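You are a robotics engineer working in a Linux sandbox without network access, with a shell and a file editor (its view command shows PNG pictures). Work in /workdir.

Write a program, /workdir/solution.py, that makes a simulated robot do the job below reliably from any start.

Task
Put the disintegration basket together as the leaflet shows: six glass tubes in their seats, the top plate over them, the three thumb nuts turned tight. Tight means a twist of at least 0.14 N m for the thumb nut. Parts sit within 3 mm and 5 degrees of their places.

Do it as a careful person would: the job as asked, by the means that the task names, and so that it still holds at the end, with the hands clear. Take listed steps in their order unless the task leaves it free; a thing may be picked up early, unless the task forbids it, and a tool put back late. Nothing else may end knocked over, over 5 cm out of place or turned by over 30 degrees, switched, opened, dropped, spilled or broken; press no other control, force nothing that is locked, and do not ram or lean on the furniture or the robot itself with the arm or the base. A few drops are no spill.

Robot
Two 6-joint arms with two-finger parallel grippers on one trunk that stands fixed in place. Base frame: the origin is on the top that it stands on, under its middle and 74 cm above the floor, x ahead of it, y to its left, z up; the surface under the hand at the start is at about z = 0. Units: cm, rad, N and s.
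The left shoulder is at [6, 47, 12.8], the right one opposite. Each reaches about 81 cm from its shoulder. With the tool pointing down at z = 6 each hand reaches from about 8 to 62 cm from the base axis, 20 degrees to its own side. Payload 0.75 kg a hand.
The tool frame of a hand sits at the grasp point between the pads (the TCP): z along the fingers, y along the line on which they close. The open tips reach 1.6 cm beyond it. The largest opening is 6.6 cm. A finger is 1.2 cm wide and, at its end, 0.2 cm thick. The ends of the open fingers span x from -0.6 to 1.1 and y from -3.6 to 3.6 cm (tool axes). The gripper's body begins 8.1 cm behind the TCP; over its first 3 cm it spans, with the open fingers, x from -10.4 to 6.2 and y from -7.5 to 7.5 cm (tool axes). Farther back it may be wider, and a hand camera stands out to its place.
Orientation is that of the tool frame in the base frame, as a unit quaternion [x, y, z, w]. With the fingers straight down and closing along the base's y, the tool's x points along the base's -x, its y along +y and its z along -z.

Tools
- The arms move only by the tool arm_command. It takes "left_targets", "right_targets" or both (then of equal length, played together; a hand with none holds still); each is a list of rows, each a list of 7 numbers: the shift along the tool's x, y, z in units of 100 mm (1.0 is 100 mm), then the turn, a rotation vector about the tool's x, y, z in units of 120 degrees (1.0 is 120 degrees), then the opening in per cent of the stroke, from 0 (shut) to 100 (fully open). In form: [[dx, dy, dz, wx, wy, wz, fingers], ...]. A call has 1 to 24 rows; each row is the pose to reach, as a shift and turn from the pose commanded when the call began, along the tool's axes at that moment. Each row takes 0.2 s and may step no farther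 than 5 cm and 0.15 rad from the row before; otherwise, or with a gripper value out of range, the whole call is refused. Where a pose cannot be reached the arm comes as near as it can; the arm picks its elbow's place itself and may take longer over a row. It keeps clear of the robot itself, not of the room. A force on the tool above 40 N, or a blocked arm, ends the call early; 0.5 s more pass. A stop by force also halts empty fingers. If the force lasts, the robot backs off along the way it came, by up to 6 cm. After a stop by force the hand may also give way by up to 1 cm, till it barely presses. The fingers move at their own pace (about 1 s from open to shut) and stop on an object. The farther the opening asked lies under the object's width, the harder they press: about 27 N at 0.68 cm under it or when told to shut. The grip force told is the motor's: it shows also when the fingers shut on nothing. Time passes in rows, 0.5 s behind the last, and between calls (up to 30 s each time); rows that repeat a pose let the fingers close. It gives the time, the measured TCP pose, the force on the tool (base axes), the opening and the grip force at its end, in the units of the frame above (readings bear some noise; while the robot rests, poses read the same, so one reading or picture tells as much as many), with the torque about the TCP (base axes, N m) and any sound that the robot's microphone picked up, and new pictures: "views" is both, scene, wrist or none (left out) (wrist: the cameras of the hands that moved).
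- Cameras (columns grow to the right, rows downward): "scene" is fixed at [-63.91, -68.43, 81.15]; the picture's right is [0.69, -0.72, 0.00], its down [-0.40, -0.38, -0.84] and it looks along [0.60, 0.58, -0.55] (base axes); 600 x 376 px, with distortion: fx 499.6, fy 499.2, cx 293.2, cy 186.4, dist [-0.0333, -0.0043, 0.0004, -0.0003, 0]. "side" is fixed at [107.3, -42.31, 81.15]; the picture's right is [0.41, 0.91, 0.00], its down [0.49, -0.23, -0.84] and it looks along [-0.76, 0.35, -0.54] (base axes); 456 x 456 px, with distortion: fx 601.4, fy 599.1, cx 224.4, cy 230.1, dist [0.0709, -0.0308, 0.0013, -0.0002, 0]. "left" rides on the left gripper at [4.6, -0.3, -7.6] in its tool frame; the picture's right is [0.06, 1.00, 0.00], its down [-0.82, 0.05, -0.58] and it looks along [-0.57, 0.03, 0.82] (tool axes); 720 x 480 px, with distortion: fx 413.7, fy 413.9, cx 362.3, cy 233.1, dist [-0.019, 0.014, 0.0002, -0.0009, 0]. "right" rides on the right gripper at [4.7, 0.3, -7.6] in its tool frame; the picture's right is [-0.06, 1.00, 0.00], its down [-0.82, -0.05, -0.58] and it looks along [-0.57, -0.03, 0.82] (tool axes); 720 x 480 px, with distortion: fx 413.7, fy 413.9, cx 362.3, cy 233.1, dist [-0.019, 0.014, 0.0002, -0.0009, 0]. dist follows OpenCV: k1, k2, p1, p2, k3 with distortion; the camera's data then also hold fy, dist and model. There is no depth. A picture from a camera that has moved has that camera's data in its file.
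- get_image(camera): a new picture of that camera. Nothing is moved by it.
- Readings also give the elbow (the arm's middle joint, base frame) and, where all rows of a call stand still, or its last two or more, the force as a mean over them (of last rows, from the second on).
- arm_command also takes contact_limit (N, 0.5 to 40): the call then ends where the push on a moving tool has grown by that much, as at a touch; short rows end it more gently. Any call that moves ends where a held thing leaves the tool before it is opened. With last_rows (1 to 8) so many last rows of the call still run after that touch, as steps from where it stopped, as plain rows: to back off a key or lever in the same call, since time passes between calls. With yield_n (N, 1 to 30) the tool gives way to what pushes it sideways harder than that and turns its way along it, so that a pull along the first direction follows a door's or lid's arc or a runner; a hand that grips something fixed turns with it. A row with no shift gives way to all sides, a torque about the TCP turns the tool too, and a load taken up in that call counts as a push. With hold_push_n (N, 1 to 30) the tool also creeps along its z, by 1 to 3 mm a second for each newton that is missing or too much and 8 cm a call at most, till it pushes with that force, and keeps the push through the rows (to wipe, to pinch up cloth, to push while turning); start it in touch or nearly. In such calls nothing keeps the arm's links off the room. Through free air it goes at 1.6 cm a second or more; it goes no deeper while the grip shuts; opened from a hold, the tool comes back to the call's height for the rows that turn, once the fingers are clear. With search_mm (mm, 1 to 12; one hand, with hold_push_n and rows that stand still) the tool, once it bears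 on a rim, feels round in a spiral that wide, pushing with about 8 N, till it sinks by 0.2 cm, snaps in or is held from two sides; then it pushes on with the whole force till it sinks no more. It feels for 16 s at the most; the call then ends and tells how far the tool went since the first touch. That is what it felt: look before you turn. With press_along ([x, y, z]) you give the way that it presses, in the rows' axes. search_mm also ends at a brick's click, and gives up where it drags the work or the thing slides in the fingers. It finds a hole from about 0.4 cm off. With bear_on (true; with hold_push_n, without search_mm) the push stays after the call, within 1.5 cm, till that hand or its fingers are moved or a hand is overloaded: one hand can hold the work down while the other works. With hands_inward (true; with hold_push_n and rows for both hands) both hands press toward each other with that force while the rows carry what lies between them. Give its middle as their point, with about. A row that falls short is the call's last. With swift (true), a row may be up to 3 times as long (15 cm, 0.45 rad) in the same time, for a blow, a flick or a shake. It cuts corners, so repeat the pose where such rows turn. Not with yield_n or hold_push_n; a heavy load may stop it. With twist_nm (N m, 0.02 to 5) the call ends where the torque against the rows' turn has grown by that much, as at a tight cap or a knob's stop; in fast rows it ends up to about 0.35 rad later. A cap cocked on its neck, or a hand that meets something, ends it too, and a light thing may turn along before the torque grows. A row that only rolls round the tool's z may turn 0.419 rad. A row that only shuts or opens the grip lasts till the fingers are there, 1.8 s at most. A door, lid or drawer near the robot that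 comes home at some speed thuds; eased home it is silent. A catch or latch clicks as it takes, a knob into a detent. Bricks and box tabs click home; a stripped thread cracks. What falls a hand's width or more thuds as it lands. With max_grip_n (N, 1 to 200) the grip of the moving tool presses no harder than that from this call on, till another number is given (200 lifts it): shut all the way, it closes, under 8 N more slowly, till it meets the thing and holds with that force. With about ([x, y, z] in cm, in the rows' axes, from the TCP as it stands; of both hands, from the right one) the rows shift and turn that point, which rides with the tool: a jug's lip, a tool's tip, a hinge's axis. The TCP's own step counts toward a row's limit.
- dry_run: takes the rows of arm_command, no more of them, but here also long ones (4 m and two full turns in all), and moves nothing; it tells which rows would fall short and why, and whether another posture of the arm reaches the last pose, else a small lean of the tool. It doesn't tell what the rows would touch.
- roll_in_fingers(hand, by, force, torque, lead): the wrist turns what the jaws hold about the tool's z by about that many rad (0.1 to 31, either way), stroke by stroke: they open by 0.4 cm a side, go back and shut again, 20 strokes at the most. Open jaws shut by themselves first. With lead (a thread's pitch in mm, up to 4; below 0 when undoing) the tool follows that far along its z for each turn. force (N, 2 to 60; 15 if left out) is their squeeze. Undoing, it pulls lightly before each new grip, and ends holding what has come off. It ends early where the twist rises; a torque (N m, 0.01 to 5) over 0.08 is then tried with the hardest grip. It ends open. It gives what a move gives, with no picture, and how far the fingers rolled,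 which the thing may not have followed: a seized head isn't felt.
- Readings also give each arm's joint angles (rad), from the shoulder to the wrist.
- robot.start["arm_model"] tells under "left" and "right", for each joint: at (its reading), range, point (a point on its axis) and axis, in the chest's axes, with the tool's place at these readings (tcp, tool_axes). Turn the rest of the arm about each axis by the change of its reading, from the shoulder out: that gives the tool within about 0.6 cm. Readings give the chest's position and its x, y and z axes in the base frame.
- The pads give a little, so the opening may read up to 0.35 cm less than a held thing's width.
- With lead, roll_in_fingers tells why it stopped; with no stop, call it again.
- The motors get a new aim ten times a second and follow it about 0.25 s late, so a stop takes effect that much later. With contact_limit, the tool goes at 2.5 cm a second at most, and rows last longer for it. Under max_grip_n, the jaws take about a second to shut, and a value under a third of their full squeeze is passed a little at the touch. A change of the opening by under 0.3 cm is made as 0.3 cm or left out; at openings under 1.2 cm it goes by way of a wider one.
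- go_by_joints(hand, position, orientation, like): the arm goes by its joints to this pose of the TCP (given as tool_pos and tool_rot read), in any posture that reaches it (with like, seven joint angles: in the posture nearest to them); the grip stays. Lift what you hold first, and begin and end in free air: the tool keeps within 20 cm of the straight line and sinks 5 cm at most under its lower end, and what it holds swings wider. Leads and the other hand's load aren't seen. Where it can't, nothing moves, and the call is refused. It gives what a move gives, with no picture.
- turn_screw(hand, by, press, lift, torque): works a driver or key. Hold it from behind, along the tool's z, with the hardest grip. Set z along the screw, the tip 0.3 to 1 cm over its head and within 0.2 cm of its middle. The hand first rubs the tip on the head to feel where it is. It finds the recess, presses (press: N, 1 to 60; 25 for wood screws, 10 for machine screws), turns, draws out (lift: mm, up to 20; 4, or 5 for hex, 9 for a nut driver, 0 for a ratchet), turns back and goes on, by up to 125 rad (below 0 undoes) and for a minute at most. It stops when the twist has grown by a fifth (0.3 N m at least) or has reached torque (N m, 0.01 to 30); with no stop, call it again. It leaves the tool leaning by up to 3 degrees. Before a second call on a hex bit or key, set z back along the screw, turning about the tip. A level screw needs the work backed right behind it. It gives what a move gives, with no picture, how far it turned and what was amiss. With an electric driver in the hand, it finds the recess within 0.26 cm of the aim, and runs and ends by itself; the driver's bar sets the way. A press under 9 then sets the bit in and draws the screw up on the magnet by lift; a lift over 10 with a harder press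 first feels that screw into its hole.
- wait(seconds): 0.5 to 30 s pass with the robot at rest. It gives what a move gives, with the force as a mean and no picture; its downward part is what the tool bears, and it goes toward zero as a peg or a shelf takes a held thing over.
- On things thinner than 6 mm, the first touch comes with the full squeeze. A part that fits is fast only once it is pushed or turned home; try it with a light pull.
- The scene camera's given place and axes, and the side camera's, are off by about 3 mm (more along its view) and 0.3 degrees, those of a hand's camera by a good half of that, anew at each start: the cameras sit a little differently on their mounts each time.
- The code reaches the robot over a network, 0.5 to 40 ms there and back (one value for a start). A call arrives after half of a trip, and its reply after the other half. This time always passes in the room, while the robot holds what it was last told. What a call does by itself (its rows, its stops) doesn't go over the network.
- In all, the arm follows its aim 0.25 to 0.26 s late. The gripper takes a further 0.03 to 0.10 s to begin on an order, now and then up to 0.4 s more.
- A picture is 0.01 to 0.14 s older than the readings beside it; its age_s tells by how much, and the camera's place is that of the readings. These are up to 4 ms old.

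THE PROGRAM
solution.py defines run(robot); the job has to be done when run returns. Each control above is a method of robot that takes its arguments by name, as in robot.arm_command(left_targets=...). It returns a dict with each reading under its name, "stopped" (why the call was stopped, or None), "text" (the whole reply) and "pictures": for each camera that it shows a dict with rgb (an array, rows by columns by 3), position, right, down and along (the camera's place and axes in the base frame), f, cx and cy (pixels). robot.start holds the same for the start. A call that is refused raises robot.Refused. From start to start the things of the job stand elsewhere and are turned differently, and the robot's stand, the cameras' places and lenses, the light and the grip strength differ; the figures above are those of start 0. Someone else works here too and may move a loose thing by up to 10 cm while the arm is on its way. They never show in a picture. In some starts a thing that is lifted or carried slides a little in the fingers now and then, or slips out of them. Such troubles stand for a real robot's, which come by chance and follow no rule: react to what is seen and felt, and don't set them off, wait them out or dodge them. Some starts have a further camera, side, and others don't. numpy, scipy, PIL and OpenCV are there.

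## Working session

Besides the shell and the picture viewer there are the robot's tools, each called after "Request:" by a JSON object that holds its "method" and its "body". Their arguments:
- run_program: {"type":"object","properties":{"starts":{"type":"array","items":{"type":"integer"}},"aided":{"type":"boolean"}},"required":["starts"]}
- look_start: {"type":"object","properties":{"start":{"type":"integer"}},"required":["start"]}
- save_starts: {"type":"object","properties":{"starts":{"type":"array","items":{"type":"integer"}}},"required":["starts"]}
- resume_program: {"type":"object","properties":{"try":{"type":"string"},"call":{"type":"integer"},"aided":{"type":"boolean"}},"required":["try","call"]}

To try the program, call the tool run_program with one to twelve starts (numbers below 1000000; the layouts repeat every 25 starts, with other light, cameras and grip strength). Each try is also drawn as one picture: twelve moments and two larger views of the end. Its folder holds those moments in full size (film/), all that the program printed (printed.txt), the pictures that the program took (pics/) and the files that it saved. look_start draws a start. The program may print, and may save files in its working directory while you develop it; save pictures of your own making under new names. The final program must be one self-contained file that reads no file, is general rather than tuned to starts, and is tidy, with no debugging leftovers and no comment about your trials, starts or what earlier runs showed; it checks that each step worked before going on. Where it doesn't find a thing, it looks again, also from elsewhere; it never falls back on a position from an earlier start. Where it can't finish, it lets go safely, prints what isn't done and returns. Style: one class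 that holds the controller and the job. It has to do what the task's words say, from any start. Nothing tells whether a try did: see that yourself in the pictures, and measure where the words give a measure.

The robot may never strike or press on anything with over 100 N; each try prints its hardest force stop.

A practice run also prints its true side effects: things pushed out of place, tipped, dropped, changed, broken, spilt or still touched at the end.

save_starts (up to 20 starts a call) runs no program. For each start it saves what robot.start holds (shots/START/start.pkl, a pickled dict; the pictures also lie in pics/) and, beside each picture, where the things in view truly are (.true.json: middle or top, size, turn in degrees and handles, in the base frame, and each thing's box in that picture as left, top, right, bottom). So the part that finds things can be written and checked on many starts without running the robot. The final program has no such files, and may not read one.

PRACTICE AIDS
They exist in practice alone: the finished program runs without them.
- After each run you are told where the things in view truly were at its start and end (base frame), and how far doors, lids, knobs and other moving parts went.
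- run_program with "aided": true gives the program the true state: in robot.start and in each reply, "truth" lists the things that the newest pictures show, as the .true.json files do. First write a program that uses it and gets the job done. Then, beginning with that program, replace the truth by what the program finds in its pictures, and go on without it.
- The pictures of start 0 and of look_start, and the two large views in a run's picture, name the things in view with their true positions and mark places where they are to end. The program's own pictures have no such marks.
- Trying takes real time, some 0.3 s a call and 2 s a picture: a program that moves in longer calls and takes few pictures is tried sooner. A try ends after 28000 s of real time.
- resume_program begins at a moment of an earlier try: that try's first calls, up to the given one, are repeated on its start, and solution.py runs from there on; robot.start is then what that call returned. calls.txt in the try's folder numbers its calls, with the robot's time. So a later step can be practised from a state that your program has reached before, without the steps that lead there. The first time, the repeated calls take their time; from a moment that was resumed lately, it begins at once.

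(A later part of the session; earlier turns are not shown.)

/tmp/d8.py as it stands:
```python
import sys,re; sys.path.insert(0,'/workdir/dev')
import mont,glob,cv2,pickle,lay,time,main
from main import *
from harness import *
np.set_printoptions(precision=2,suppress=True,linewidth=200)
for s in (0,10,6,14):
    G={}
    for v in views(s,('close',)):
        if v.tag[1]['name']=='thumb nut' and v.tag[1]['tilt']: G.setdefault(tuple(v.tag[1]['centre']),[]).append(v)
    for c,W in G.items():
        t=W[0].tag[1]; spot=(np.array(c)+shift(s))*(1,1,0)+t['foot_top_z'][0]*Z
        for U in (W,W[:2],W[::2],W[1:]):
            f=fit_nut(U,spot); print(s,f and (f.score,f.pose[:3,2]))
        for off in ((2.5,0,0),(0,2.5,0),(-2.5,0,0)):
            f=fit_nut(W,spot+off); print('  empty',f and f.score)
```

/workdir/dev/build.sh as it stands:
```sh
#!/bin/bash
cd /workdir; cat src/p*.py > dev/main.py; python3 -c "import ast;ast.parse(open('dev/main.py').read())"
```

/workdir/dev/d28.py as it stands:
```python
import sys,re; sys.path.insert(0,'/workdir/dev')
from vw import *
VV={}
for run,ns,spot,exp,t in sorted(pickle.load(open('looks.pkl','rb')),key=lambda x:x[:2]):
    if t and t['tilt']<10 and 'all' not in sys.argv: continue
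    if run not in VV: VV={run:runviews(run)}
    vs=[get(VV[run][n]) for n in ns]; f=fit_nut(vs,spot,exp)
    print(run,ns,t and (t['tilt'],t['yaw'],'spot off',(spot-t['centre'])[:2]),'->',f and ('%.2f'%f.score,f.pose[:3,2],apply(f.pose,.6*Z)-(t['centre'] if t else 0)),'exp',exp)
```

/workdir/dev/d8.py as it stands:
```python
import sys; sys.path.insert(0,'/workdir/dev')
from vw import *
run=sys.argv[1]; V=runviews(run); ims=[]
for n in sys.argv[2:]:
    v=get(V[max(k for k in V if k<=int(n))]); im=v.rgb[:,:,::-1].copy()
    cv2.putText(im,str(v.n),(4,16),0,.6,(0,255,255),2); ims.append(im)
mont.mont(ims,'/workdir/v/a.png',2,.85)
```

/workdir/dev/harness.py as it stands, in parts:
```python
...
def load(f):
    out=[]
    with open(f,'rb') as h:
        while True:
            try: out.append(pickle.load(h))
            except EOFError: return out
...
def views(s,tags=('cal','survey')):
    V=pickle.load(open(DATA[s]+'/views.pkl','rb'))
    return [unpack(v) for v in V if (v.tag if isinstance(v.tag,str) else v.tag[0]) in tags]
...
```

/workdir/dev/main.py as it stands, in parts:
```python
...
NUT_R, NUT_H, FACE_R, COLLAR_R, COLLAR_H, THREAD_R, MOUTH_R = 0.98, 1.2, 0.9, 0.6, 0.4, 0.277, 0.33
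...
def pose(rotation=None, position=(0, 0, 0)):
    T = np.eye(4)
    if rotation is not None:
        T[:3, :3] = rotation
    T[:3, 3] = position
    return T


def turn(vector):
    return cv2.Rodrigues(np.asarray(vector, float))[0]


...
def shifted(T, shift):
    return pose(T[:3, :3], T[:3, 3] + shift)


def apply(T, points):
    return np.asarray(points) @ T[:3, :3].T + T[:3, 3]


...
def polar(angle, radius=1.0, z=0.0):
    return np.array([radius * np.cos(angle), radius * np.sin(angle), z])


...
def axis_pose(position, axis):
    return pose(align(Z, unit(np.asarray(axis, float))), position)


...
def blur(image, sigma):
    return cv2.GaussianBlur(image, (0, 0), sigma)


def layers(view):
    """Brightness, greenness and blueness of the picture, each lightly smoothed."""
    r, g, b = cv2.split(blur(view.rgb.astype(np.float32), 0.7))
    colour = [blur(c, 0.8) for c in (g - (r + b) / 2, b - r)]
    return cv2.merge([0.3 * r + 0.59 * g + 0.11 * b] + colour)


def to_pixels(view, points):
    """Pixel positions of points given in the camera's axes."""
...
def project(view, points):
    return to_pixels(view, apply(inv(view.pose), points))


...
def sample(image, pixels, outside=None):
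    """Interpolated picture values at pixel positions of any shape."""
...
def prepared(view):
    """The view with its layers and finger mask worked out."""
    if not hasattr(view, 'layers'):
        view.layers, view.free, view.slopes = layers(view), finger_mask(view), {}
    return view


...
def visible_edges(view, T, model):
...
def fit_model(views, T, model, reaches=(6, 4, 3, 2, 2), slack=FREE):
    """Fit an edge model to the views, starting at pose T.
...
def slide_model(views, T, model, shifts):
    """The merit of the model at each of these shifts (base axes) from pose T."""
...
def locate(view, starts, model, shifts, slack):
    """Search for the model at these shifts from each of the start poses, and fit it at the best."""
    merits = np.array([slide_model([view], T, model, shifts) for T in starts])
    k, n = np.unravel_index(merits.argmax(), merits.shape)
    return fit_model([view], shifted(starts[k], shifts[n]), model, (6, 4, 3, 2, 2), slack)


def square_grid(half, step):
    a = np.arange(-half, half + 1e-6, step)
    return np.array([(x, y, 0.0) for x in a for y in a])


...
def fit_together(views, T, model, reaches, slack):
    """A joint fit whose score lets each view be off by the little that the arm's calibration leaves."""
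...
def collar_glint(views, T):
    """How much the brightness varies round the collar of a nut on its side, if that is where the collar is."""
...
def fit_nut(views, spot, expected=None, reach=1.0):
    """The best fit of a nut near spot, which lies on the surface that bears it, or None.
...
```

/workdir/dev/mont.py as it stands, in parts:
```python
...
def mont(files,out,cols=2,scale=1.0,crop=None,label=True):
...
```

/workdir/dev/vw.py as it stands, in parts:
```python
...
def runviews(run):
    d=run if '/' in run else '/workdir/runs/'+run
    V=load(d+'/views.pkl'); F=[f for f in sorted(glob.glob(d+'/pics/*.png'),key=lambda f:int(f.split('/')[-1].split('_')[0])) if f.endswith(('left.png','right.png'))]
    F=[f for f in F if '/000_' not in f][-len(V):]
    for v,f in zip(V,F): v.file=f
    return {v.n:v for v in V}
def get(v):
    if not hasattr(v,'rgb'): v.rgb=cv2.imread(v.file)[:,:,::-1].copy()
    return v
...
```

```bash
cd /workdir/dev; ./build.sh; sed -i 's/f=fit_nut(vs,spot,exp)/t0=time.time(); f=fit_nut(vs,spot,exp,float(os.environ.get("R",1)))/; s/^import sys,re;/import sys,re,os,time;/; s/,.exp.,exp)/,"exp",exp,"%.1fs"%(time.time()-t0))/' d28.py; R=1.8 timeout 550 python3 d28.py 2>&1 | cut -c1-220
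```

```text
034_start0 [688, 690, 692] (90, 174.0, 'spot off', array([-0.62, -0.25])) -> ('0.70', array([-0.22, -0.98,  0.03]), array([-0.15, -0.06, -0.05])) exp None 1.6s
034_start0 [711, 713, 715] (90, -148.0, 'spot off', array([-0.11, -0.28])) -> ('0.70', array([ 0.49, -0.87,  0.03]), array([-0.19, -0.21, -0.16])) exp [ 0.5  -0.87  0.02] 1.6s
034_start0 [956, 958, 960] (90, -148.0, 'spot off', array([-0.95, -0.75])) -> ('0.57', array([ 0.49, -0.87,  0.08]), array([-0.03, -0.18, -0.11])) exp None 1.5s
034_start0 [1018, 1020, 1022] (90, -148.0, 'spot off', array([-0.95, -0.62])) -> ('0.63', array([ 0.53, -0.85, -0.02]), array([-0.27, -0.17, -0.08])) exp None 1.6s
034_start0 [1090, 1092, 1094] (90, -148.0, 'spot off', array([-0.95, -0.62])) -> ('0.58', array([ 0.49, -0.87,  0.01]), array([-0.3 , -0.2 , -0.04])) exp None 1.7s
034_start13 [630, 632, 634] (180, -84.0, 'spot off', array([-0.18, -0.15])) -> ('0.72', array([ 0.,  0., -1.]), array([ 0.27,  0.13, -0.01])) exp None 1.6s
034_start13 [654, 656, 658] (90, 105.0, 'spot off', array([ 0.05, -0.23])) -> ('0.59', array([-0.95, -0.32,  0.02]), array([0.24, 0.34, 0.01])) exp [-0.96 -0.28 -0.  ] 1.6s
034_start14 [835, 837, 839] (180, -46.0, 'spot off', array([-0.35, -0.02])) -> ('0.78', array([ 0., -0., -1.]), array([ 0.29,  0.14, -0.02])) exp None 0.1s
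034_start14 [860, 862, 864] (90, 30.0, 'spot off', array([-0.16, -0.06])) -> ('0.72', array([-0.51,  0.86,  0.06]), array([ 0.18, -0.06, -0.1 ])) exp [-0.5   0.87  0.  ] 1.7s
034_start14 [884, 886, 888] (90, 30.0, 'spot off', array([0.13, 0.05])) -> ('0.76', array([-0.5 ,  0.86, -0.  ]), array([ 0.31, -0.06, -0.11])) exp [-0.5   0.87 -0.01] 1.6s
034_start14 [907, 909, 911] (90, 30.0, 'spot off', array([0.17, 0.01])) -> ('0.71', array([-0.5 ,  0.86,  0.02]), array([ 0.3 , -0.06, -0.1 ])) exp [-0.5   0.86  0.04] 1.5s
034_start14 [930, 932, 934] (90, 30.0, 'spot off', array([0.12, 0.04])) -> ('0.76', array([-0.49,  0.87, -0.01]), array([ 0.27, -0.06, -0.15])) exp [-0.5   0.86  0.05] 1.6s
034_start14 [954, 956, 958] (90, 30.0, 'spot off', array([0.02, 0.09])) -> ('0.80', array([-0.53,  0.85,  0.05]), array([ 0.15, -0.03, -0.07])) exp [-0.5   0.86 -0.01] 1.5s
034_start14 [978, 980, 982] (90, 30.0, 'spot off', array([0.14, 0.07])) -> ('0.80', array([-0.52,  0.85,  0.06]), array([ 0.21, -0.06, -0.08])) exp [-0.51  0.86  0.01] 1.5s
034_start14 [1001, 1003, 1005] (90, 30.0, 'spot off', array([0.07, 0.07])) -> ('0.71', array([-0.51,  0.86,  0.  ]), array([ 0.25, -0.07, -0.15])) exp [-0.51  0.86  0.01] 1.6s
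034_start14 [1024, 1026, 1028] (90, 30.0, 'spot off', array([0.18, 0.16])) -> ('0.73', array([-0.51,  0.86,  0.01]), array([ 0.3 , -0.02, -0.12])) exp [-0.5   0.87 -0.  ] 1.5s
034_start14 [1047, 1049, 1051] (90, 30.0, 'spot off', array([0.05, 0.09])) -> ('0.74', array([-0.5 ,  0.87,  0.  ]), array([ 0.25, -0.06, -0.13])) exp [-0.5   0.86  0.01] 1.4s
034_start14 [1070, 1072, 1074] (90, 30.0, 'spot off', array([0.08, 0.13])) -> ('0.75', array([-0.5 ,  0.87, -0.03]), array([ 0.28, -0.07, -0.12])) exp [-0.5   0.87  0.  ] 1.4s
034_start14 [1093, 1095, 1097] (90, 30.0, 'spot off', array([0.11, 0.06])) -> ('0.74', array([-0.55,  0.83, -0.01]), array([ 0.23, -0.03, -0.07])) exp [-0.5   0.86 -0.03] 1.4s
034_start14 [1116, 1118, 1120] (90, 30.0, 'spot off', array([ 0.09, -0.01])) -> ('0.78', array([-0.52,  0.85,  0.05]), array([ 0.25, -0.09, -0.11])) exp [-0.5   0.86 -0.01] 1.4s
034_start14 [1139, 1141, 1143] (90, 29.0, 'spot off', array([0.13, 0.07])) -> ('0.73', array([-0.5 ,  0.86,  0.02]), array([ 0.24,  0.01, -0.13])) exp [-0.49  0.87  0.04] 1.5s
034_start14 [1169, 1171, 1173] (90, 30.0, 'spot off', array([-0.12, -0.13])) -> ('0.62', array([-0.51,  0.86,  0.03]), array([ 0.13, -0.03, -0.08])) exp [-0.51  0.86  0.03] 1.4s
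034_start14 [1193, 1195, 1197] (90, 30.0, 'spot off', array([0.02, 0.16])) -> ('0.71', array([-0.51,  0.86,  0.01]), array([ 0.22,  0.01, -0.14])) exp [-0.49  0.87 -0.02] 1.5s
034_start14 [1221, 1223, 1225] (90, 30.0, 'spot off', array([0.04, 0.27])) -> ('0.75', array([-0.5 ,  0.86, -0.02]), array([ 0.31, -0.01, -0.15])) exp [-0.5   0.86 -0.01] 1.4s
035_start0 [873, 875, 877] (90, 174.0, 'spot off', array([-0.62, -0.25])) -> ('0.70', array([-0.18, -0.98,  0.04]), array([-0.2 , -0.12, -0.11])) exp None 1.2s
035_start0 [896, 898, 900] (180, 128.0, 'spot off', array([-0.69,  1.24])) -> ('0.82', array([-0.,  0., -1.]), array([-0.12, -0.28, -0.12])) exp [ 0.5  -0.86 -0.04] 0.1s
035_start0 [1138, 1140, 1142] (180, 128.0, 'spot off', array([-0.7 , -0.48])) -> ('0.83', array([ 0.,  0., -1.]), array([-0.08, -0.26, -0.13])) exp None 0.1s
035_start0 [1161, 1163, 1165] (180, 113.0, 'spot off', array([-0.23, -0.14])) -> ('0.79', array([-0.,  0., -1.]), array([-0.2 , -0.28, -0.09])) exp [ 0.01  0.   -1.  ] 0.1s
035_start0 [1184, 1186, 1188] (180, 112.0, 'spot off', array([-0.13, -0.1 ])) -> ('0.86', array([ 0., -0., -1.]), array([-0.09, -0.19, -0.1 ])) exp [-0.  0. -1.] 0.1s
035_start0 [1207, 1209, 1211] (180, 126.0, 'spot off', array([-0.14, -0.07])) -> ('0.82', array([ 0.,  0., -1.]), array([-0.14, -0.2 , -0.11])) exp [ 0.   -0.01 -1.  ] 0.1s
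035_start0 [1230, 1232, 1234] (180, 139.0, 'spot off', array([-0.19, -0.05])) -> ('0.76', array([-0.,  0., -1.]), array([-0.19, -0.23, -0.11])) exp [ 0. -0. -1.] 0.1s
035_start0 [1257, 1259, 1261] (178, 151.0, 'spot off', array([-0.12, -0.07])) -> ('0.78', array([-0.,  0., -1.]), array([-0.1 , -0.19, -0.13])) exp [-0.  0. -1.] 0.1s
035_start0 [1280, 1282, 1284] (180, -179.0, 'spot off', array([-0.22, -0.03])) -> ('0.87', array([ 0.,  0., -1.]), array([-0.14, -0.15, -0.13])) exp [-0. -0. -1.] 0.1s
035_start0 [1304, 1306, 1308] (90, -150.0, 'spot off', array([-0.34, -0.11])) -> ('0.77', array([-0.48,  0.87,  0.1 ]), array([-0.08, -0.17, -0.21])) exp [-0.5   0.87  0.  ] 1.2s
035_start0 [1333, 1335, 1337] (90, -149.0, 'spot off', array([-0.24,  0.09])) -> ('0.75', array([-0.5 ,  0.86,  0.09]), array([-0.12, -0.2 , -0.23])) exp [-0.5   0.87  0.03] 1.3s
035_start0 [1356, 1358, 1360] (90, -149.0, 'spot off', array([-0.3,  0.2])) -> ('0.73', array([-0.51,  0.86,  0.09]), array([-0.11, -0.16, -0.23])) exp [-0.5   0.86  0.06] 1.3s
035_start10 [748, 750, 753] (90, -154.0, 'spot off', array([-1.27, -0.05])) -> ('0.69', array([ 0.46, -0.89,  0.03]), array([-0.57, -0.14,  0.01])) exp None 1.2s
035_start10 [819, 821, 823] None -> None exp None 1.4s
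035_start10 [875, 877, 879] None -> None exp None 1.4s
035_start10 [931, 933, 935] None -> None exp None 1.3s
035_start10 [987, 989, 992] (90, -154.0, 'spot off', array([-1.02, -0.05])) -> ('0.64', array([ 0.5 , -0.87, -0.01]), array([-0.69, -0.11, -0.01])) exp None 1.2s
035_start13 [799, 801, 803] (90, -162.0, 'spot off', array([-0.98,  0.38])) -> None exp None 1.4s
035_start13 [1087, 1089, 1091] None -> None exp None 1.2s
```

```bash
cd /workdir/dev; cat crop.py vw.py | head -70; python3 d8.py 035_start13 799 801 803 2>&1 | tail -3; ls ../v
```

```text
"""crop.py RUN N..: enlarged crops round the held part with its fit"""
from vw import *
V=runviews(sys.argv[1]); ims=[]; Ns=sorted(V)
for n in sys.argv[2:]:
    v=get(V[int(n)]); nxt=V[Ns[min(Ns.index(int(n))+1,len(Ns)-1)]]; L=nxt.load or v.load; T=v.tool@L.held
    c=project(v,apply(T,[.8*Z]))[0].astype(int); k=3
    im=cv2.resize(v.rgb[c[1]-60:c[1]+60,c[0]-60:c[0]+60,::-1],None,fx=k,fy=k,interpolation=cv2.INTER_CUBIC)
    M,E,px,nn=visible_edges(prepared(v),T,model_of(L))
    for p in px: cv2.circle(im,tuple(((p-c+60+.5)*k).astype(int)),1,(0,255,0),-1)
    cv2.putText(im,n,(4,16),0,.6,(0,255,255),2); ims.append(im)
mont.mont(ims,'/workdir/v/a.png',4,1.0)
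"""vw.py RUN N [N..]: overlays of the views taken at these calls"""
import sys; sys.path.insert(0,'/workdir/dev')
from main import *
from harness import *
import glob,mont
np.set_printoptions(precision=2,suppress=True,linewidth=200)
def runviews(run):
    d=run if '/' in run else '/workdir/runs/'+run
    V=load(d+'/views.pkl'); F=[f for f in sorted(glob.glob(d+'/pics/*.png'),key=lambda f:int(f.split('/')[-1].split('_')[0])) if f.endswith(('left.png','right.png'))]
    F=[f for f in F if '/000_' not in f][-len(V):]
    for v,f in zip(V,F): v.file=f
    return {v.n:v for v in V}
def get(v):
    if not hasattr(v,'rgb'): v.rgb=cv2.imread(v.file)[:,:,::-1].copy()
    return v
if __name__=='__main__':
    V=runviews(sys.argv[1]); ims=[]; raw='raw' in sys.argv
    for n in sys.argv[2:]:
        if n=='raw': continue
        v=get(V[max(k for k in V if k<=int(n))]); im=v.rgb[:,:,::-1].copy()
        if v.load and not raw: overlay(v,v.tool@v.load.held,model_of(v.load),im)
        if v.basket and not raw: overlay(beside(v,v.load) if v.load else v,v.basket.pose,model_of(v.basket),im)
        cv2.putText(im,n,(4,16),0,.6,(0,255,255),2); ims.append(im)
    mont.mont(ims,'/workdir/v/a.png',2 if len(ims)>1 else 1,1.0 if len(ims)>1 else 1.8)
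a.png
b.png
```

View /workdir/v/a.png

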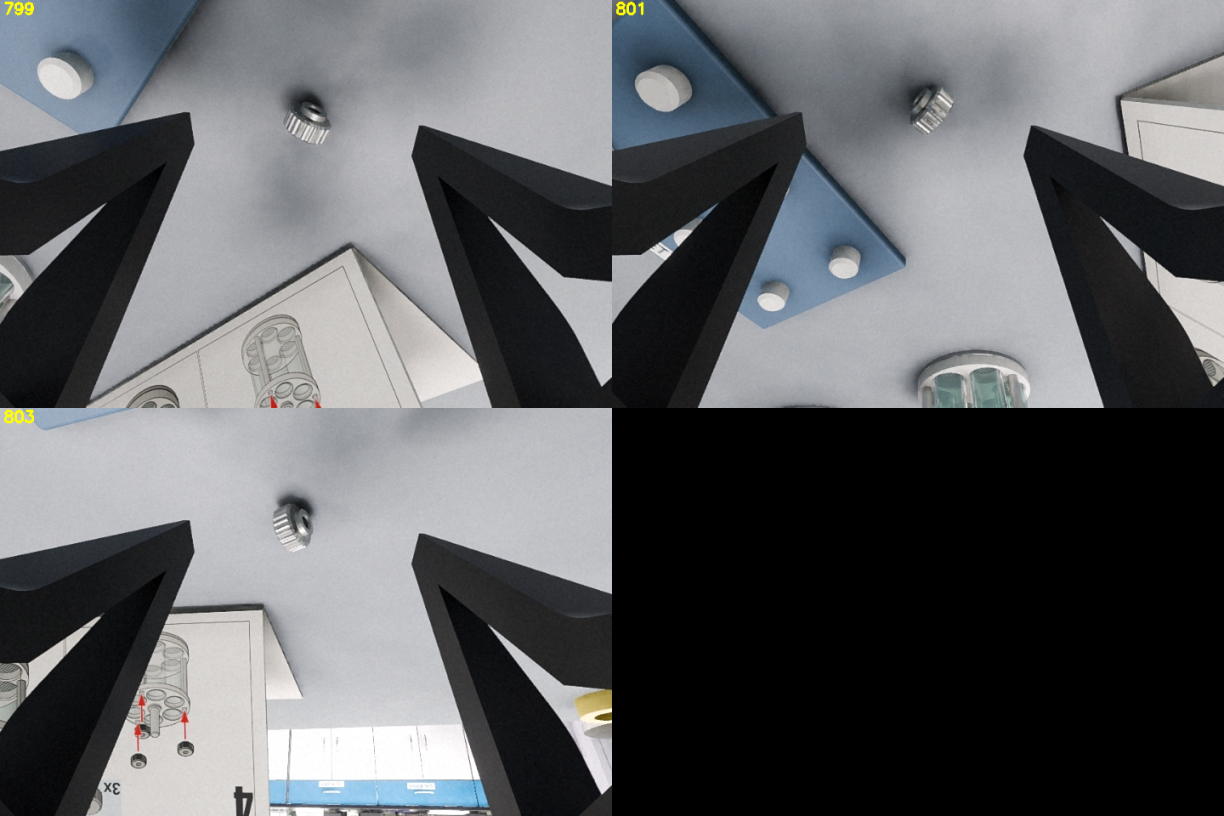

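```bash
cd /workdir/dev; cat > d29.py <<'E'
import sys,re,os,time; sys.path.insert(0,'/workdir/dev')
from vw import *
import main
VV={}; ims=[]
want=[('035_start13',799),('034_start0',956),('034_start13',654),('035_start10',819),('035_start10',875),('035_start10',931),('035_start13',1087),('034_start14',1169)]
orig=main.fit_together
for run,ns,spot,exp,t in sorted(pickle.load(open('looks.pkl','rb')),key=lambda x:x[:2]):
    if (run,ns[0]) not in want: continue
    if run not in VV: VV={run:runviews(run)}
    vs=[get(VV[run][n]) for n in ns]; L=[]
    main.fit_together=lambda *a: (L.append(orig(*a)),L[-1])[1]
    f=fit_nut(vs,spot,exp,1.8)
    print(run,ns,t and (t['tilt'],t['yaw']),[(np.round(x.scores,2).tolist()) for x in L], L[-1].pose[:3,2], apply(L[-1].pose,.6*Z)-(t['centre'] if t else 0))
    if t:
        b=max(L[2:],key=lambda x:x.score)
        for v in vs:
            T=b.pose; c=project(v,apply(T,[.8*Z]))[0].astype(int); k=3
            im=cv2.resize(v.rgb[c[1]-50:c[1]+50,c[0]-50:c[0]+50,::-1],None,fx=k,fy=k,interpolation=cv2.INTER_CUBIC)
            M,E,px,nn=visible_edges(prepared(v),T,nut_edges)
            for p in px: cv2.circle(im,tuple(((p-c+50+.5)*k).astype(int)),1,(0,255,0),-1)
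            ims.append(im)
mont.mont(ims,'/workdir/v/a.png',3,1.0)
E
python3 d29.py
```

```text
034_start0 [956, 958, 960] (90, -148.0) [[0.42, 0.42, 0.25], [0.48, 0.4, 0.37], [0.57, 0.46, 0.43], [0.66, 0.59, 0.46]] [ 0.49 -0.87  0.08] [-0.03 -0.18 -0.11]
034_start13 [654, 656, 658] (90, 105.0) [[0.58, 0.52, 0.44], [0.5, 0.4, 0.38], [0.54, 0.49, 0.28], [0.77, 0.63, 0.37]] [-0.95 -0.32  0.02] [0.24 0.34 0.01]
034_start14 [1169, 1171, 1173] (90, 30.0) [[0.44, 0.44, 0.25], [0.53, 0.43, 0.38], [0.74, 0.62, 0.49], [0.67, 0.43, 0.42]] [ 0.51 -0.86 -0.05] [-0.17  0.27 -0.03]
035_start10 [819, 821, 823] None [[0.42, 0.35, 0.27], [0.43, 0.35, 0.25], [0.5, 0.41, 0.4], [0.46, 0.45, 0.34]] [-0.12 -0.99 -0.01] [14.15 21.95  1.76]
035_start10 [875, 877, 879] None [[0.4, 0.38, 0.31], [0.47, 0.4, 0.35], [0.48, 0.48, 0.44], [0.47, 0.35, 0.31]] [-0.03 -1.   -0.  ] [ 12.47 -25.86   1.82]
035_start10 [931, 933, 935] None [[0.42, 0.4, 0.21], [0.48, 0.37, 0.28], [0.5, 0.31, 0.31], [0.45, 0.39, 0.25]] [-0.33 -0.94 -0.02] [13.94 18.23  1.77]
035_start13 [799, 801, 803] (90, -162.0) [[0.54, 0.52, 0.38], [0.58, 0.52, 0.43], [0.53, 0.44, 0.42], [0.52, 0.49, 0.35]] [ 0.78 -0.63 -0.02] [-0.94  0.8  -0.05]
035_start13 [1087, 1089, 1091] None [[0.48, 0.44, 0.35], [0.57, 0.55, 0.48], [0.54, 0.46, 0.37], [0.43, 0.41, 0.4]] [-0.34 -0.94 -0.  ] [ 9.1  26.39  1.78]
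```

View /workdir/v/a.png

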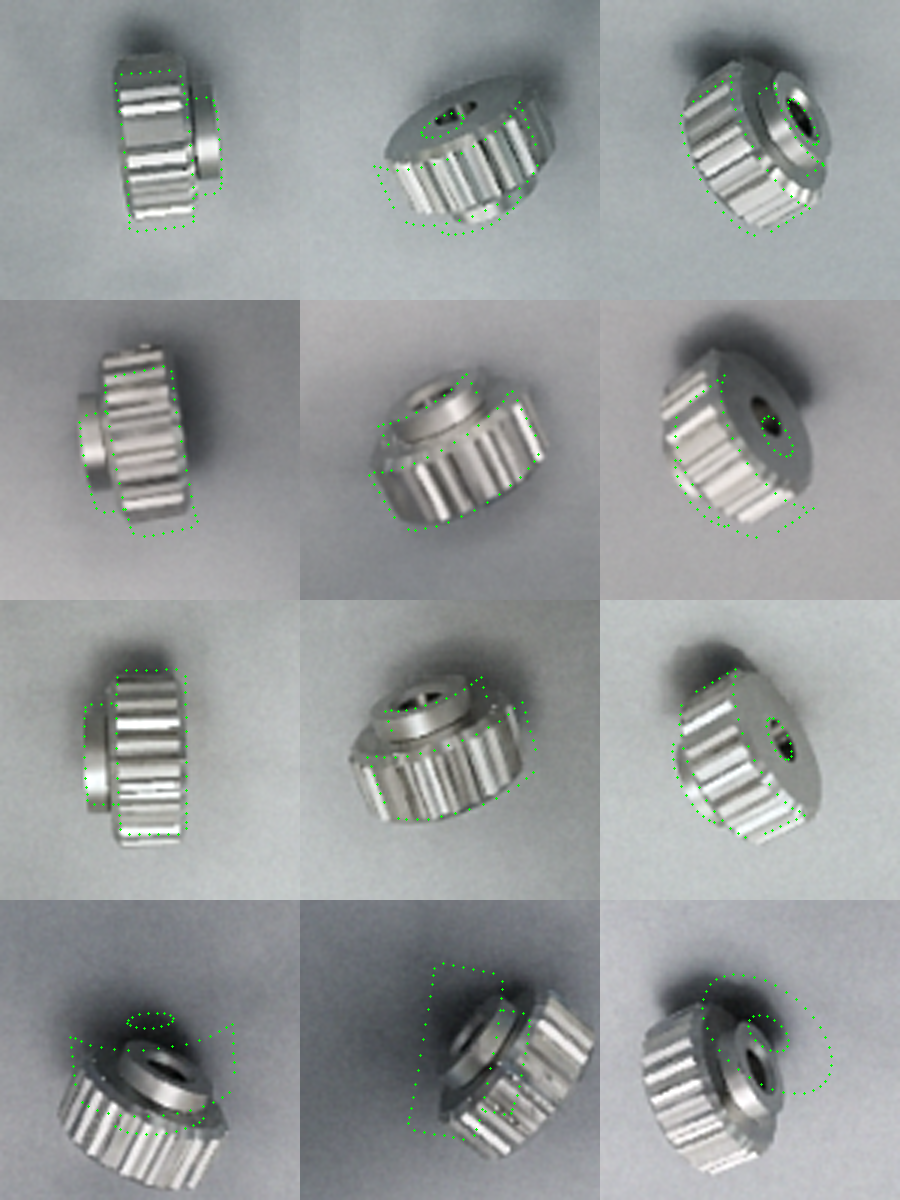

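```bash
cd /workdir/dev; cat > d30.py <<'E'
import sys,re,os,time; sys.path.insert(0,'/workdir/dev')
from vw import *
def fit_nut2(views, spot, expected=None, reach=1.8):
    shifts = square_grid(reach, 0.08); side=int(len(shifts)**.5+.5)
    near = square_grid(0.28,0.04)
    def best(starts, merit, flips, slack):
        maps = np.array([[merit(view, T).reshape(side, side) for view in views] for T in starts], np.float32)
        tot = np.array([sum(blur(cv2.dilate(m, np.ones((5, 5))),1) for m in mm).ravel() for mm in maps])
        k, n = np.unravel_index(tot.argmax(), tot.shape)
        out=[]
        for flip in flips:
            T=shifted(starts[k], shifts[n])@flip
            each=[]
            for view in views:
                m=merit2(view,T)
                each.append(fit_model([view],shifted(T,near[m.argmax()]),nut_edges,(4,3,2),slack))
            f=max(each,key=lambda f:f.score); f=Record(pose=f.pose,scores=[e.score for e in each],score=np.mean([e.score for e in each]),each=each); out.append(f)
        return out
    merit2=lambda view,T: slide_model([view], T, nut_edges, near)
    fits=[]
    for T in (axis_pose(spot, Z), axis_pose(spot + NUT_H * Z, -Z)):
        fits+=best([T],lambda view,T: slide_model([view], T, nut_edges, shifts),[np.eye(4)],[0.01, 0.01, 0.001, 0.1, 0.1, 0.1])
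    middle = (COLLAR_H + NUT_H) / 2
    lying = [axis_pose(spot + NUT_R * Z - polar(a, middle), polar(a)) for a in np.radians(np.arange(0, 180, 10))]
    merit2=lambda view,T: slide_model([view], T, nut_edges, near)+slide_model([view], T, knurl_edges, near)
    fits+=best(lying,lambda view,T: slide_model([view], T, knurl_edges, shifts) + slide_model([view], T, nut_edges, shifts) / 2,(np.eye(4), pose(turn(np.pi * X), 2 * middle * Z)),[0.05, 0.05, 0.001, 0.1, 0.1, 0.1])
    return fits
if __name__=='__main__':
  VV={}; seen={}
  for run,ns,spot,exp,t in sorted(pickle.load(open('looks.pkl','rb')),key=lambda x:x[:2]):
    key=(run,t and (round(t['tilt']/30),round(t['yaw']/20)) ); seen[key]=seen.get(key,0)+1
    if t and seen[key]>2: continue
    if t and t['tilt']<10 and 'all' not in sys.argv: continue
    if run not in VV: VV={run:runviews(run)}
    vs=[get(VV[run][n]) for n in ns]; t0=time.time(); F=fit_nut2(vs,spot,exp)
    kn=max(slide_model(vs,f.pose,knurl_edges,square_grid(.2,.05)).max() for f in F[2:])
    b=max(F,key=lambda f:f.score)
    print(run,ns[0],t and (t['tilt'],t['yaw']),[round(float(f.score),2) for f in F],'gl',[round(float(collar_glint(vs,f.pose)),2) for f in F[2:]],'kn %.2f'%kn,b.pose[:3,2],apply(b.pose,.6*Z)-(t['centre'] if t else 0),'exp',exp,'%.1f'%(time.time()-t0))
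E
timeout 550 python3 d30.py | cut -c1-200
```

```text
034_start0 688 (90, 174.0) [0.48, 0.51, 0.65, 0.71] gl [0.43, 0.71] kn 0.56 [-0.18 -0.98 -0.01] [-0.16 -0.16 -0.01] exp None 1.1
034_start0 711 (90, -148.0) [0.51, 0.59, 0.65, 0.79] gl [0.25, 0.76] kn 0.52 [ 0.51 -0.86  0.  ] [-0.24 -0.28 -0.02] exp [ 0.5  -0.87  0.02] 1.4
034_start0 956 (90, -148.0) [0.43, 0.49, 0.62, 0.74] gl [0.2, 0.66] kn 0.49 [ 0.51 -0.86 -0.02] [-0.21 -0.38 -0.03] exp None 1.2
034_start13 630 (180, -84.0) [0.63, 0.72, 0.46, 0.47] gl [0.66, 0.58] kn 0.47 [ 0.  0. -1.] [0.25 0.12 0.07] exp None 1.2
034_start13 654 (90, 105.0) [0.51, 0.53, 0.61, 0.68] gl [0.39, 0.56] kn 0.51 [-0.94 -0.35  0.03] [ 0.24  0.01 -0.05] exp [-0.96 -0.28 -0.  ] 1.2
034_start14 835 (180, -46.0) [0.79, 0.88, 0.6, 0.54] gl [0.41, 0.31] kn 0.47 [ 0.  0. -1.] [0.28 0.13 0.09] exp None 1.1
034_start14 860 (90, 30.0) [0.49, 0.48, 0.78, 0.62] gl [0.91, 0.27] kn 0.54 [-0.56  0.83  0.03] [ 0.06 -0.05  0.03] exp [-0.5   0.87  0.  ] 1.2
034_start14 884 (90, 30.0) [0.47, 0.56, 0.78, 0.71] gl [0.75, 0.29] kn 0.57 [-0.5   0.87 -0.  ] [ 0.3  -0.06 -0.02] exp [-0.5   0.87 -0.01] 1.0
034_start14 1139 (90, 29.0) [0.47, 0.46, 0.81, 0.65] gl [0.72, 0.14] kn 0.56 [-0.48  0.88 -0.01] [ 0.28  0.   -0.03] exp [-0.49  0.87  0.04] 1.1
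035_start0 873 (90, 174.0) [0.49, 0.48, 0.62, 0.77] gl [0.37, 0.99] kn 0.57 [-0.2  -0.98  0.05] [-0.16 -0.06 -0.03] exp None 1.1
035_start0 896 (180, 128.0) [0.74, 0.83, 0.5, 0.45] gl [0.89, 0.5] kn 0.44 [-0.  0. -1.] [-0.12 -0.33  0.03] exp [ 0.5  -0.86 -0.04] 1.1
035_start0 1138 (180, 128.0) [0.77, 0.84, 0.56, 0.56] gl [0.83, 0.5] kn 0.45 [ 0.  0. -1.] [-0.1  -0.35  0.04] exp None 1.2
035_start0 1230 (180, 139.0) [0.72, 0.84, 0.49, 0.49] gl [0.81, 0.14] kn 0.44 [-0.  0. -1.] [-0.18 -0.29  0.01] exp [ 0. -0. -1.] 1.1
035_start0 1257 (178, 151.0) [0.73, 0.84, 0.4, 0.44] gl [0.68, 0.06] kn 0.40 [ 0.  0. -1.] [-0.13 -0.17  0.03] exp [-0.  0. -1.] 1.1
035_start0 1280 (180, -179.0) [0.71, 0.84, 0.56, 0.51] gl [0.74, 0.42] kn 0.40 [-0.  0. -1.] [-0.19 -0.26  0.02] exp [-0. -0. -1.] 1.2
035_start0 1304 (90, -150.0) [0.45, 0.51, 0.8, 0.53] gl [0.76, 0.23] kn 0.51 [-0.47  0.88 -0.01] [-0.06 -0.3  -0.11] exp [-0.5   0.87  0.  ] 1.2
035_start0 1333 (90, -149.0) [0.42, 0.49, 0.76, 0.65] gl [0.82, 0.2] kn 0.52 [-0.51  0.86  0.01] [-0.19 -0.25 -0.02] exp [-0.5   0.87  0.03] 1.2
035_start0 1356 (90, -149.0) [0.46, 0.56, 0.82, 0.55] gl [0.4, 0.18] kn 0.51 [-0.51  0.86 -0.02] [-0.25 -0.11 -0.03] exp [-0.5   0.86  0.06] 1.1
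035_start10 748 (90, -154.0) [0.49, 0.52, 0.61, 0.65] gl [0.16, 0.93] kn 0.49 [ 0.51 -0.86 -0.01] [-0.51 -0.19 -0.06] exp None 1.1
035_start10 819 None [0.35, 0.46, 0.38, 0.42] gl [0.27, 0.84] kn 0.49 [-0.  0. -1.] [14.3 22.1  1.4] exp None 1.1
035_start10 875 None [0.55, 0.39, 0.44, 0.4] gl [1.16, 0.69] kn 0.41 [ 0. -0.  1.] [ 12.56 -26.37   1.38] exp None 1.1
035_start10 931 None [0.35, 0.37, 0.39, 0.4] gl [0.61, 0.73] kn 0.47 [-0.32 -0.95  0.  ] [13.8  17.66  1.79] exp None 1.1
035_start10 987 (90, -154.0) [0.53, 0.54, 0.76, 0.64] gl [0.13, 0.88] kn 0.48 [-0.45  0.89  0.  ] [-0.35 -0.47 -0.03] exp None 1.1
035_start13 799 (90, -162.0) [0.48, 0.51, 0.49, 0.54] gl [0.94, 0.52] kn 0.42 [ 0.93 -0.37 -0.02] [-1.12  0.42 -0.01] exp None 1.1
035_start13 1087 None [0.47, 0.51, 0.51, 0.43] gl [0.58, 0.59] kn 0.50 [0.16 0.99 0.  ] [ 8.76 26.04  1.82] exp None 1.2
```

```bash
cd /workdir/dev; cat > d30.py <<'E'
import sys,re,os,time; sys.path.insert(0,'/workdir/dev')
from vw import *
FL=float(os.environ.get('FL',5))
def knurl_merit(view, T, shifts):
    if not hasattr(prepared(view), 'grain'):
        gx, gy = (cv2.Sobel(view.layers[..., 0], cv2.CV_32F, *d) / 8 for d in ((1, 0), (0, 1)))
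        view.grain = blur(cv2.merge([gx * gx - gy * gy, 2 * gx * gy]) * (view.free / (gx * gx + gy * gy + FL**2))[..., None], 1.5)
    M, E, _, n = visible_edges(view, T, knurl_edges)
    pixels = to_pixels(view, apply(M, E[:, :3])[None] + (shifts @ view.pose[:3, :3])[:, None])
    return (sample(view.grain, pixels, 0) * np.c_[n[:, 0] ** 2 - n[:, 1] ** 2, 2 * n[:, 0] * n[:, 1]]).sum((1, 2)) / max(len(E), 20)
def fit_nut2(views, spot, expected=None, reach=1.8):
    shifts = square_grid(reach, 0.07)
    fits = []
    for T in (axis_pose(spot, Z), axis_pose(spot + NUT_H * Z, -Z)):
        start = shifted(T, shifts[slide_model(views[:1], T, nut_edges, shifts).argmax()])
        fits.append(fit_together(views, start, nut_edges, (6, 4, 3, 2), [0.01, 0.01, 0.001, 0.3, 0.3, 0.3]))
    middle = (COLLAR_H + NUT_H) / 2
    shifts = square_grid(reach, 0.12)
    lying = [axis_pose(spot + NUT_R * Z - polar(a, middle), polar(a)) for a in np.radians(np.arange(0, 180, 7.5))]
    merits = np.array([np.mean([knurl_merit(view, T, shifts) for view in views], axis=0) for T in lying])
    k, n = np.unravel_index(merits.argmax(), merits.shape)
    near=square_grid(0.36,0.04)
    for flip in (np.eye(4), pose(turn(np.pi * X), 2 * middle * Z)):
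        T=shifted(lying[k], shifts[n])@flip
        each=[locate(view,[T],nut_edges,near,[0.05, 0.05, 0.001, 0.1, 0.1, 0.1]) for view in views]
        fits.append(Record(pose=T,each=each,score=np.mean([e.score for e in each]),glint=np.mean([collar_glint([v],e.pose) for v,e in zip(views,each)])))
    return fits,merits.max()
if __name__=='__main__':
  VV={}; seen={}
  for run,ns,spot,exp,t in sorted(pickle.load(open('looks.pkl','rb')),key=lambda x:x[:2]):
    key=(run,t and (round(t['tilt']/30),round(t['yaw']/20)) ); seen[key]=seen.get(key,0)+1
    if t and seen[key]>2: continue
    if t and t['tilt']<10 and 'all' not in sys.argv: continue
    if run not in VV: VV={run:runviews(run)}
    vs=[get(VV[run][n]) for n in ns]; t0=time.time(); F,kn=fit_nut2(vs,spot,exp)
    b=max(F[2:],key=lambda f:f.score+.5*f.glint)
    print(run,ns[0],t and (t['tilt'],t['yaw']),[round(float(f.score),2) for f in F],'gl',[round(float(f.glint),2) for f in F[2:]],[round(float(collar_glint(vs,f.pose)),2) for f in F[2:]],'kn %.2f'%kn,b.pose[:2,2],apply(b.pose,.6*Z)-(t['centre'] if t else 0),'exp',exp,'%.1f'%(time.time()-t0))
E
timeout 550 python3 d30.py | cut -c1-200
```

```text
034_start0 688 (90, 174.0) [0.42, 0.43, 0.73, 0.83] gl [0.4, 0.76] [0.68, 0.78] kn 0.51 [-0.13 -0.99] [ 0.   -0.05 -0.02] exp None 0.3
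034_start0 711 (90, -148.0) [0.48, 0.43, 0.72, 0.74] gl [0.14, 0.65] [0.27, 0.52] kn 0.47 [ 0.5  -0.87] [-0.09 -0.1  -0.02] exp [ 0.5  -0.87  0.02] 0.4
034_start0 956 (90, -148.0) [0.37, 0.42, 0.69, 0.82] gl [0.14, 0.68] [0.25, 0.55] kn 0.46 [ 0.5  -0.87] [-0.09 -0.1  -0.02] exp None 0.4
034_start13 630 (180, -84.0) [0.56, 0.72, 0.46, 0.42] gl [0.51, 0.52] [0.57, 0.61] kn 0.24 [-0.61  0.79] [-0.53 -0.79  0.38] exp None 0.4
034_start13 654 (90, 105.0) [0.51, 0.43, 0.63, 0.76] gl [0.45, 0.38] [0.43, 0.59] kn 0.48 [-0.97 -0.26] [ 0.36  0.19 -0.02] exp [-0.96 -0.28 -0.  ] 0.3
034_start14 835 (180, -46.0) [0.79, 0.78, 0.42, 0.44] gl [0.08, 0.19] [0.31, 0.74] kn 0.38 [ 0.97 -0.26] [0.42 1.59 0.38] exp None 0.3
034_start14 860 (90, 30.0) [0.46, 0.52, 0.78, 0.65] gl [0.53, 0.25] [0.78, 0.3] kn 0.52 [-0.5   0.87] [ 0.3  -0.12 -0.02] exp [-0.5   0.87  0.  ] 0.4
034_start14 884 (90, 30.0) [0.44, 0.38, 0.78, 0.63] gl [0.42, 0.22] [0.77, 0.32] kn 0.52 [-0.5   0.87] [ 0.23 -0.12 -0.02] exp [-0.5   0.87 -0.01] 0.4
034_start14 1139 (90, 29.0) [0.44, 0.43, 0.79, 0.68] gl [0.55, 0.31] [0.61, 0.4] kn 0.55 [-0.5   0.87] [ 0.35  0.02 -0.02] exp [-0.49  0.87  0.04] 0.4
035_start0 873 (90, 174.0) [0.42, 0.42, 0.7, 0.76] gl [0.24, 0.77] [0.53, 0.77] kn 0.50 [-0.13 -0.99] [ 0.   -0.05 -0.02] exp None 0.4
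035_start0 896 (180, 128.0) [0.79, 0.82, 0.53, 0.49] gl [0.56, 0.46] [0.45, 0.56] kn 0.19 [0.26 0.97] [-1.34 -0.28  0.38] exp [ 0.5  -0.86 -0.04] 0.3
035_start0 1138 (180, 128.0) [0.76, 0.83, 0.46, 0.47] gl [0.56, 0.41] [0.54, 0.52] kn 0.17 [0.38 0.92] [-1.38 -0.42  0.38] exp None 0.4
035_start0 1230 (180, 139.0) [0.78, 0.76, 0.6, 0.53] gl [0.55, 0.06] [0.2, 0.34] kn 0.17 [0.38 0.92] [-0.38 -0.48  0.38] exp [ 0. -0. -1.] 0.4
035_start0 1257 (178, 151.0) [0.78, 0.78, 0.49, 0.51] gl [0.29, 0.04] [0.29, 0.19] kn 0.16 [0.61 0.79] [-0.24 -0.47  0.38] exp [-0.  0. -1.] 0.4
035_start0 1280 (180, -179.0) [0.77, 0.87, 0.45, 0.46] gl [0.51, 0.44] [0.44, 0.56] kn 0.17 [0.38 0.92] [-1.37 -0.22  0.38] exp [-0. -0. -1.] 0.4
035_start0 1304 (90, -150.0) [0.45, 0.45, 0.85, 0.55] gl [0.56, 0.24] [0.47, 0.57] kn 0.52 [-0.5   0.87] [ 0.   -0.17 -0.02] exp [-0.5   0.87  0.  ] 0.4
035_start0 1333 (90, -149.0) [0.41, 0.52, 0.79, 0.69] gl [0.4, 0.29] [0.51, 0.27] kn 0.49 [-0.5   0.87] [-0.02 -0.2  -0.02] exp [-0.5   0.87  0.03] 0.5
035_start0 1356 (90, -149.0) [0.46, 0.46, 0.8, 0.67] gl [0.38, 0.41] [0.58, 0.24] kn 0.50 [-0.5   0.87] [-0.08 -0.22 -0.02] exp [-0.5   0.86  0.06] 0.5
035_start10 748 (90, -154.0) [0.45, 0.45, 0.73, 0.68] gl [0.07, 0.67] [0.08, 0.99] kn 0.43 [ 0.5  -0.87] [-0.78 -0.24 -0.02] exp None 0.4
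035_start10 819 None [0.35, 0.34, 0.4, 0.4] gl [0.09, 0.62] [0.13, 1.17] kn 0.35 [-0. -1.] [13.28 21.64  1.78] exp None 0.4
035_start10 875 None [0.37, 0.41, 0.5, 0.5] gl [0.83, 0.51] [1.2, 1.21] kn 0.32 [-0.38  0.92] [ 11.72 -25.91   1.78] exp None 0.4
035_start10 931 None [0.35, 0.38, 0.38, 0.44] gl [0.44, 0.59] [0.83, 0.65] kn 0.39 [-0.26 -0.97] [13.8  17.53  1.78] exp None 0.4
035_start10 987 (90, -154.0) [0.47, 0.56, 0.78, 0.72] gl [0.06, 0.68] [0.06, 0.96] kn 0.46 [ 0.5  -0.87] [-0.65 -0.12 -0.02] exp None 0.4
035_start13 799 (90, -162.0) [0.48, 0.51, 0.65, 0.66] gl [0.09, 0.59] [0.07, 0.82] kn 0.42 [ 0.38 -0.92] [-0.33  0.2  -0.02] exp None 0.4
035_start13 1087 None [0.42, 0.53, 0.47, 0.49] gl [0.01, 0.5] [0.32, 0.92] kn 0.34 [-0. -1.] [ 8.51 25.27  1.78] exp None 0.4
```

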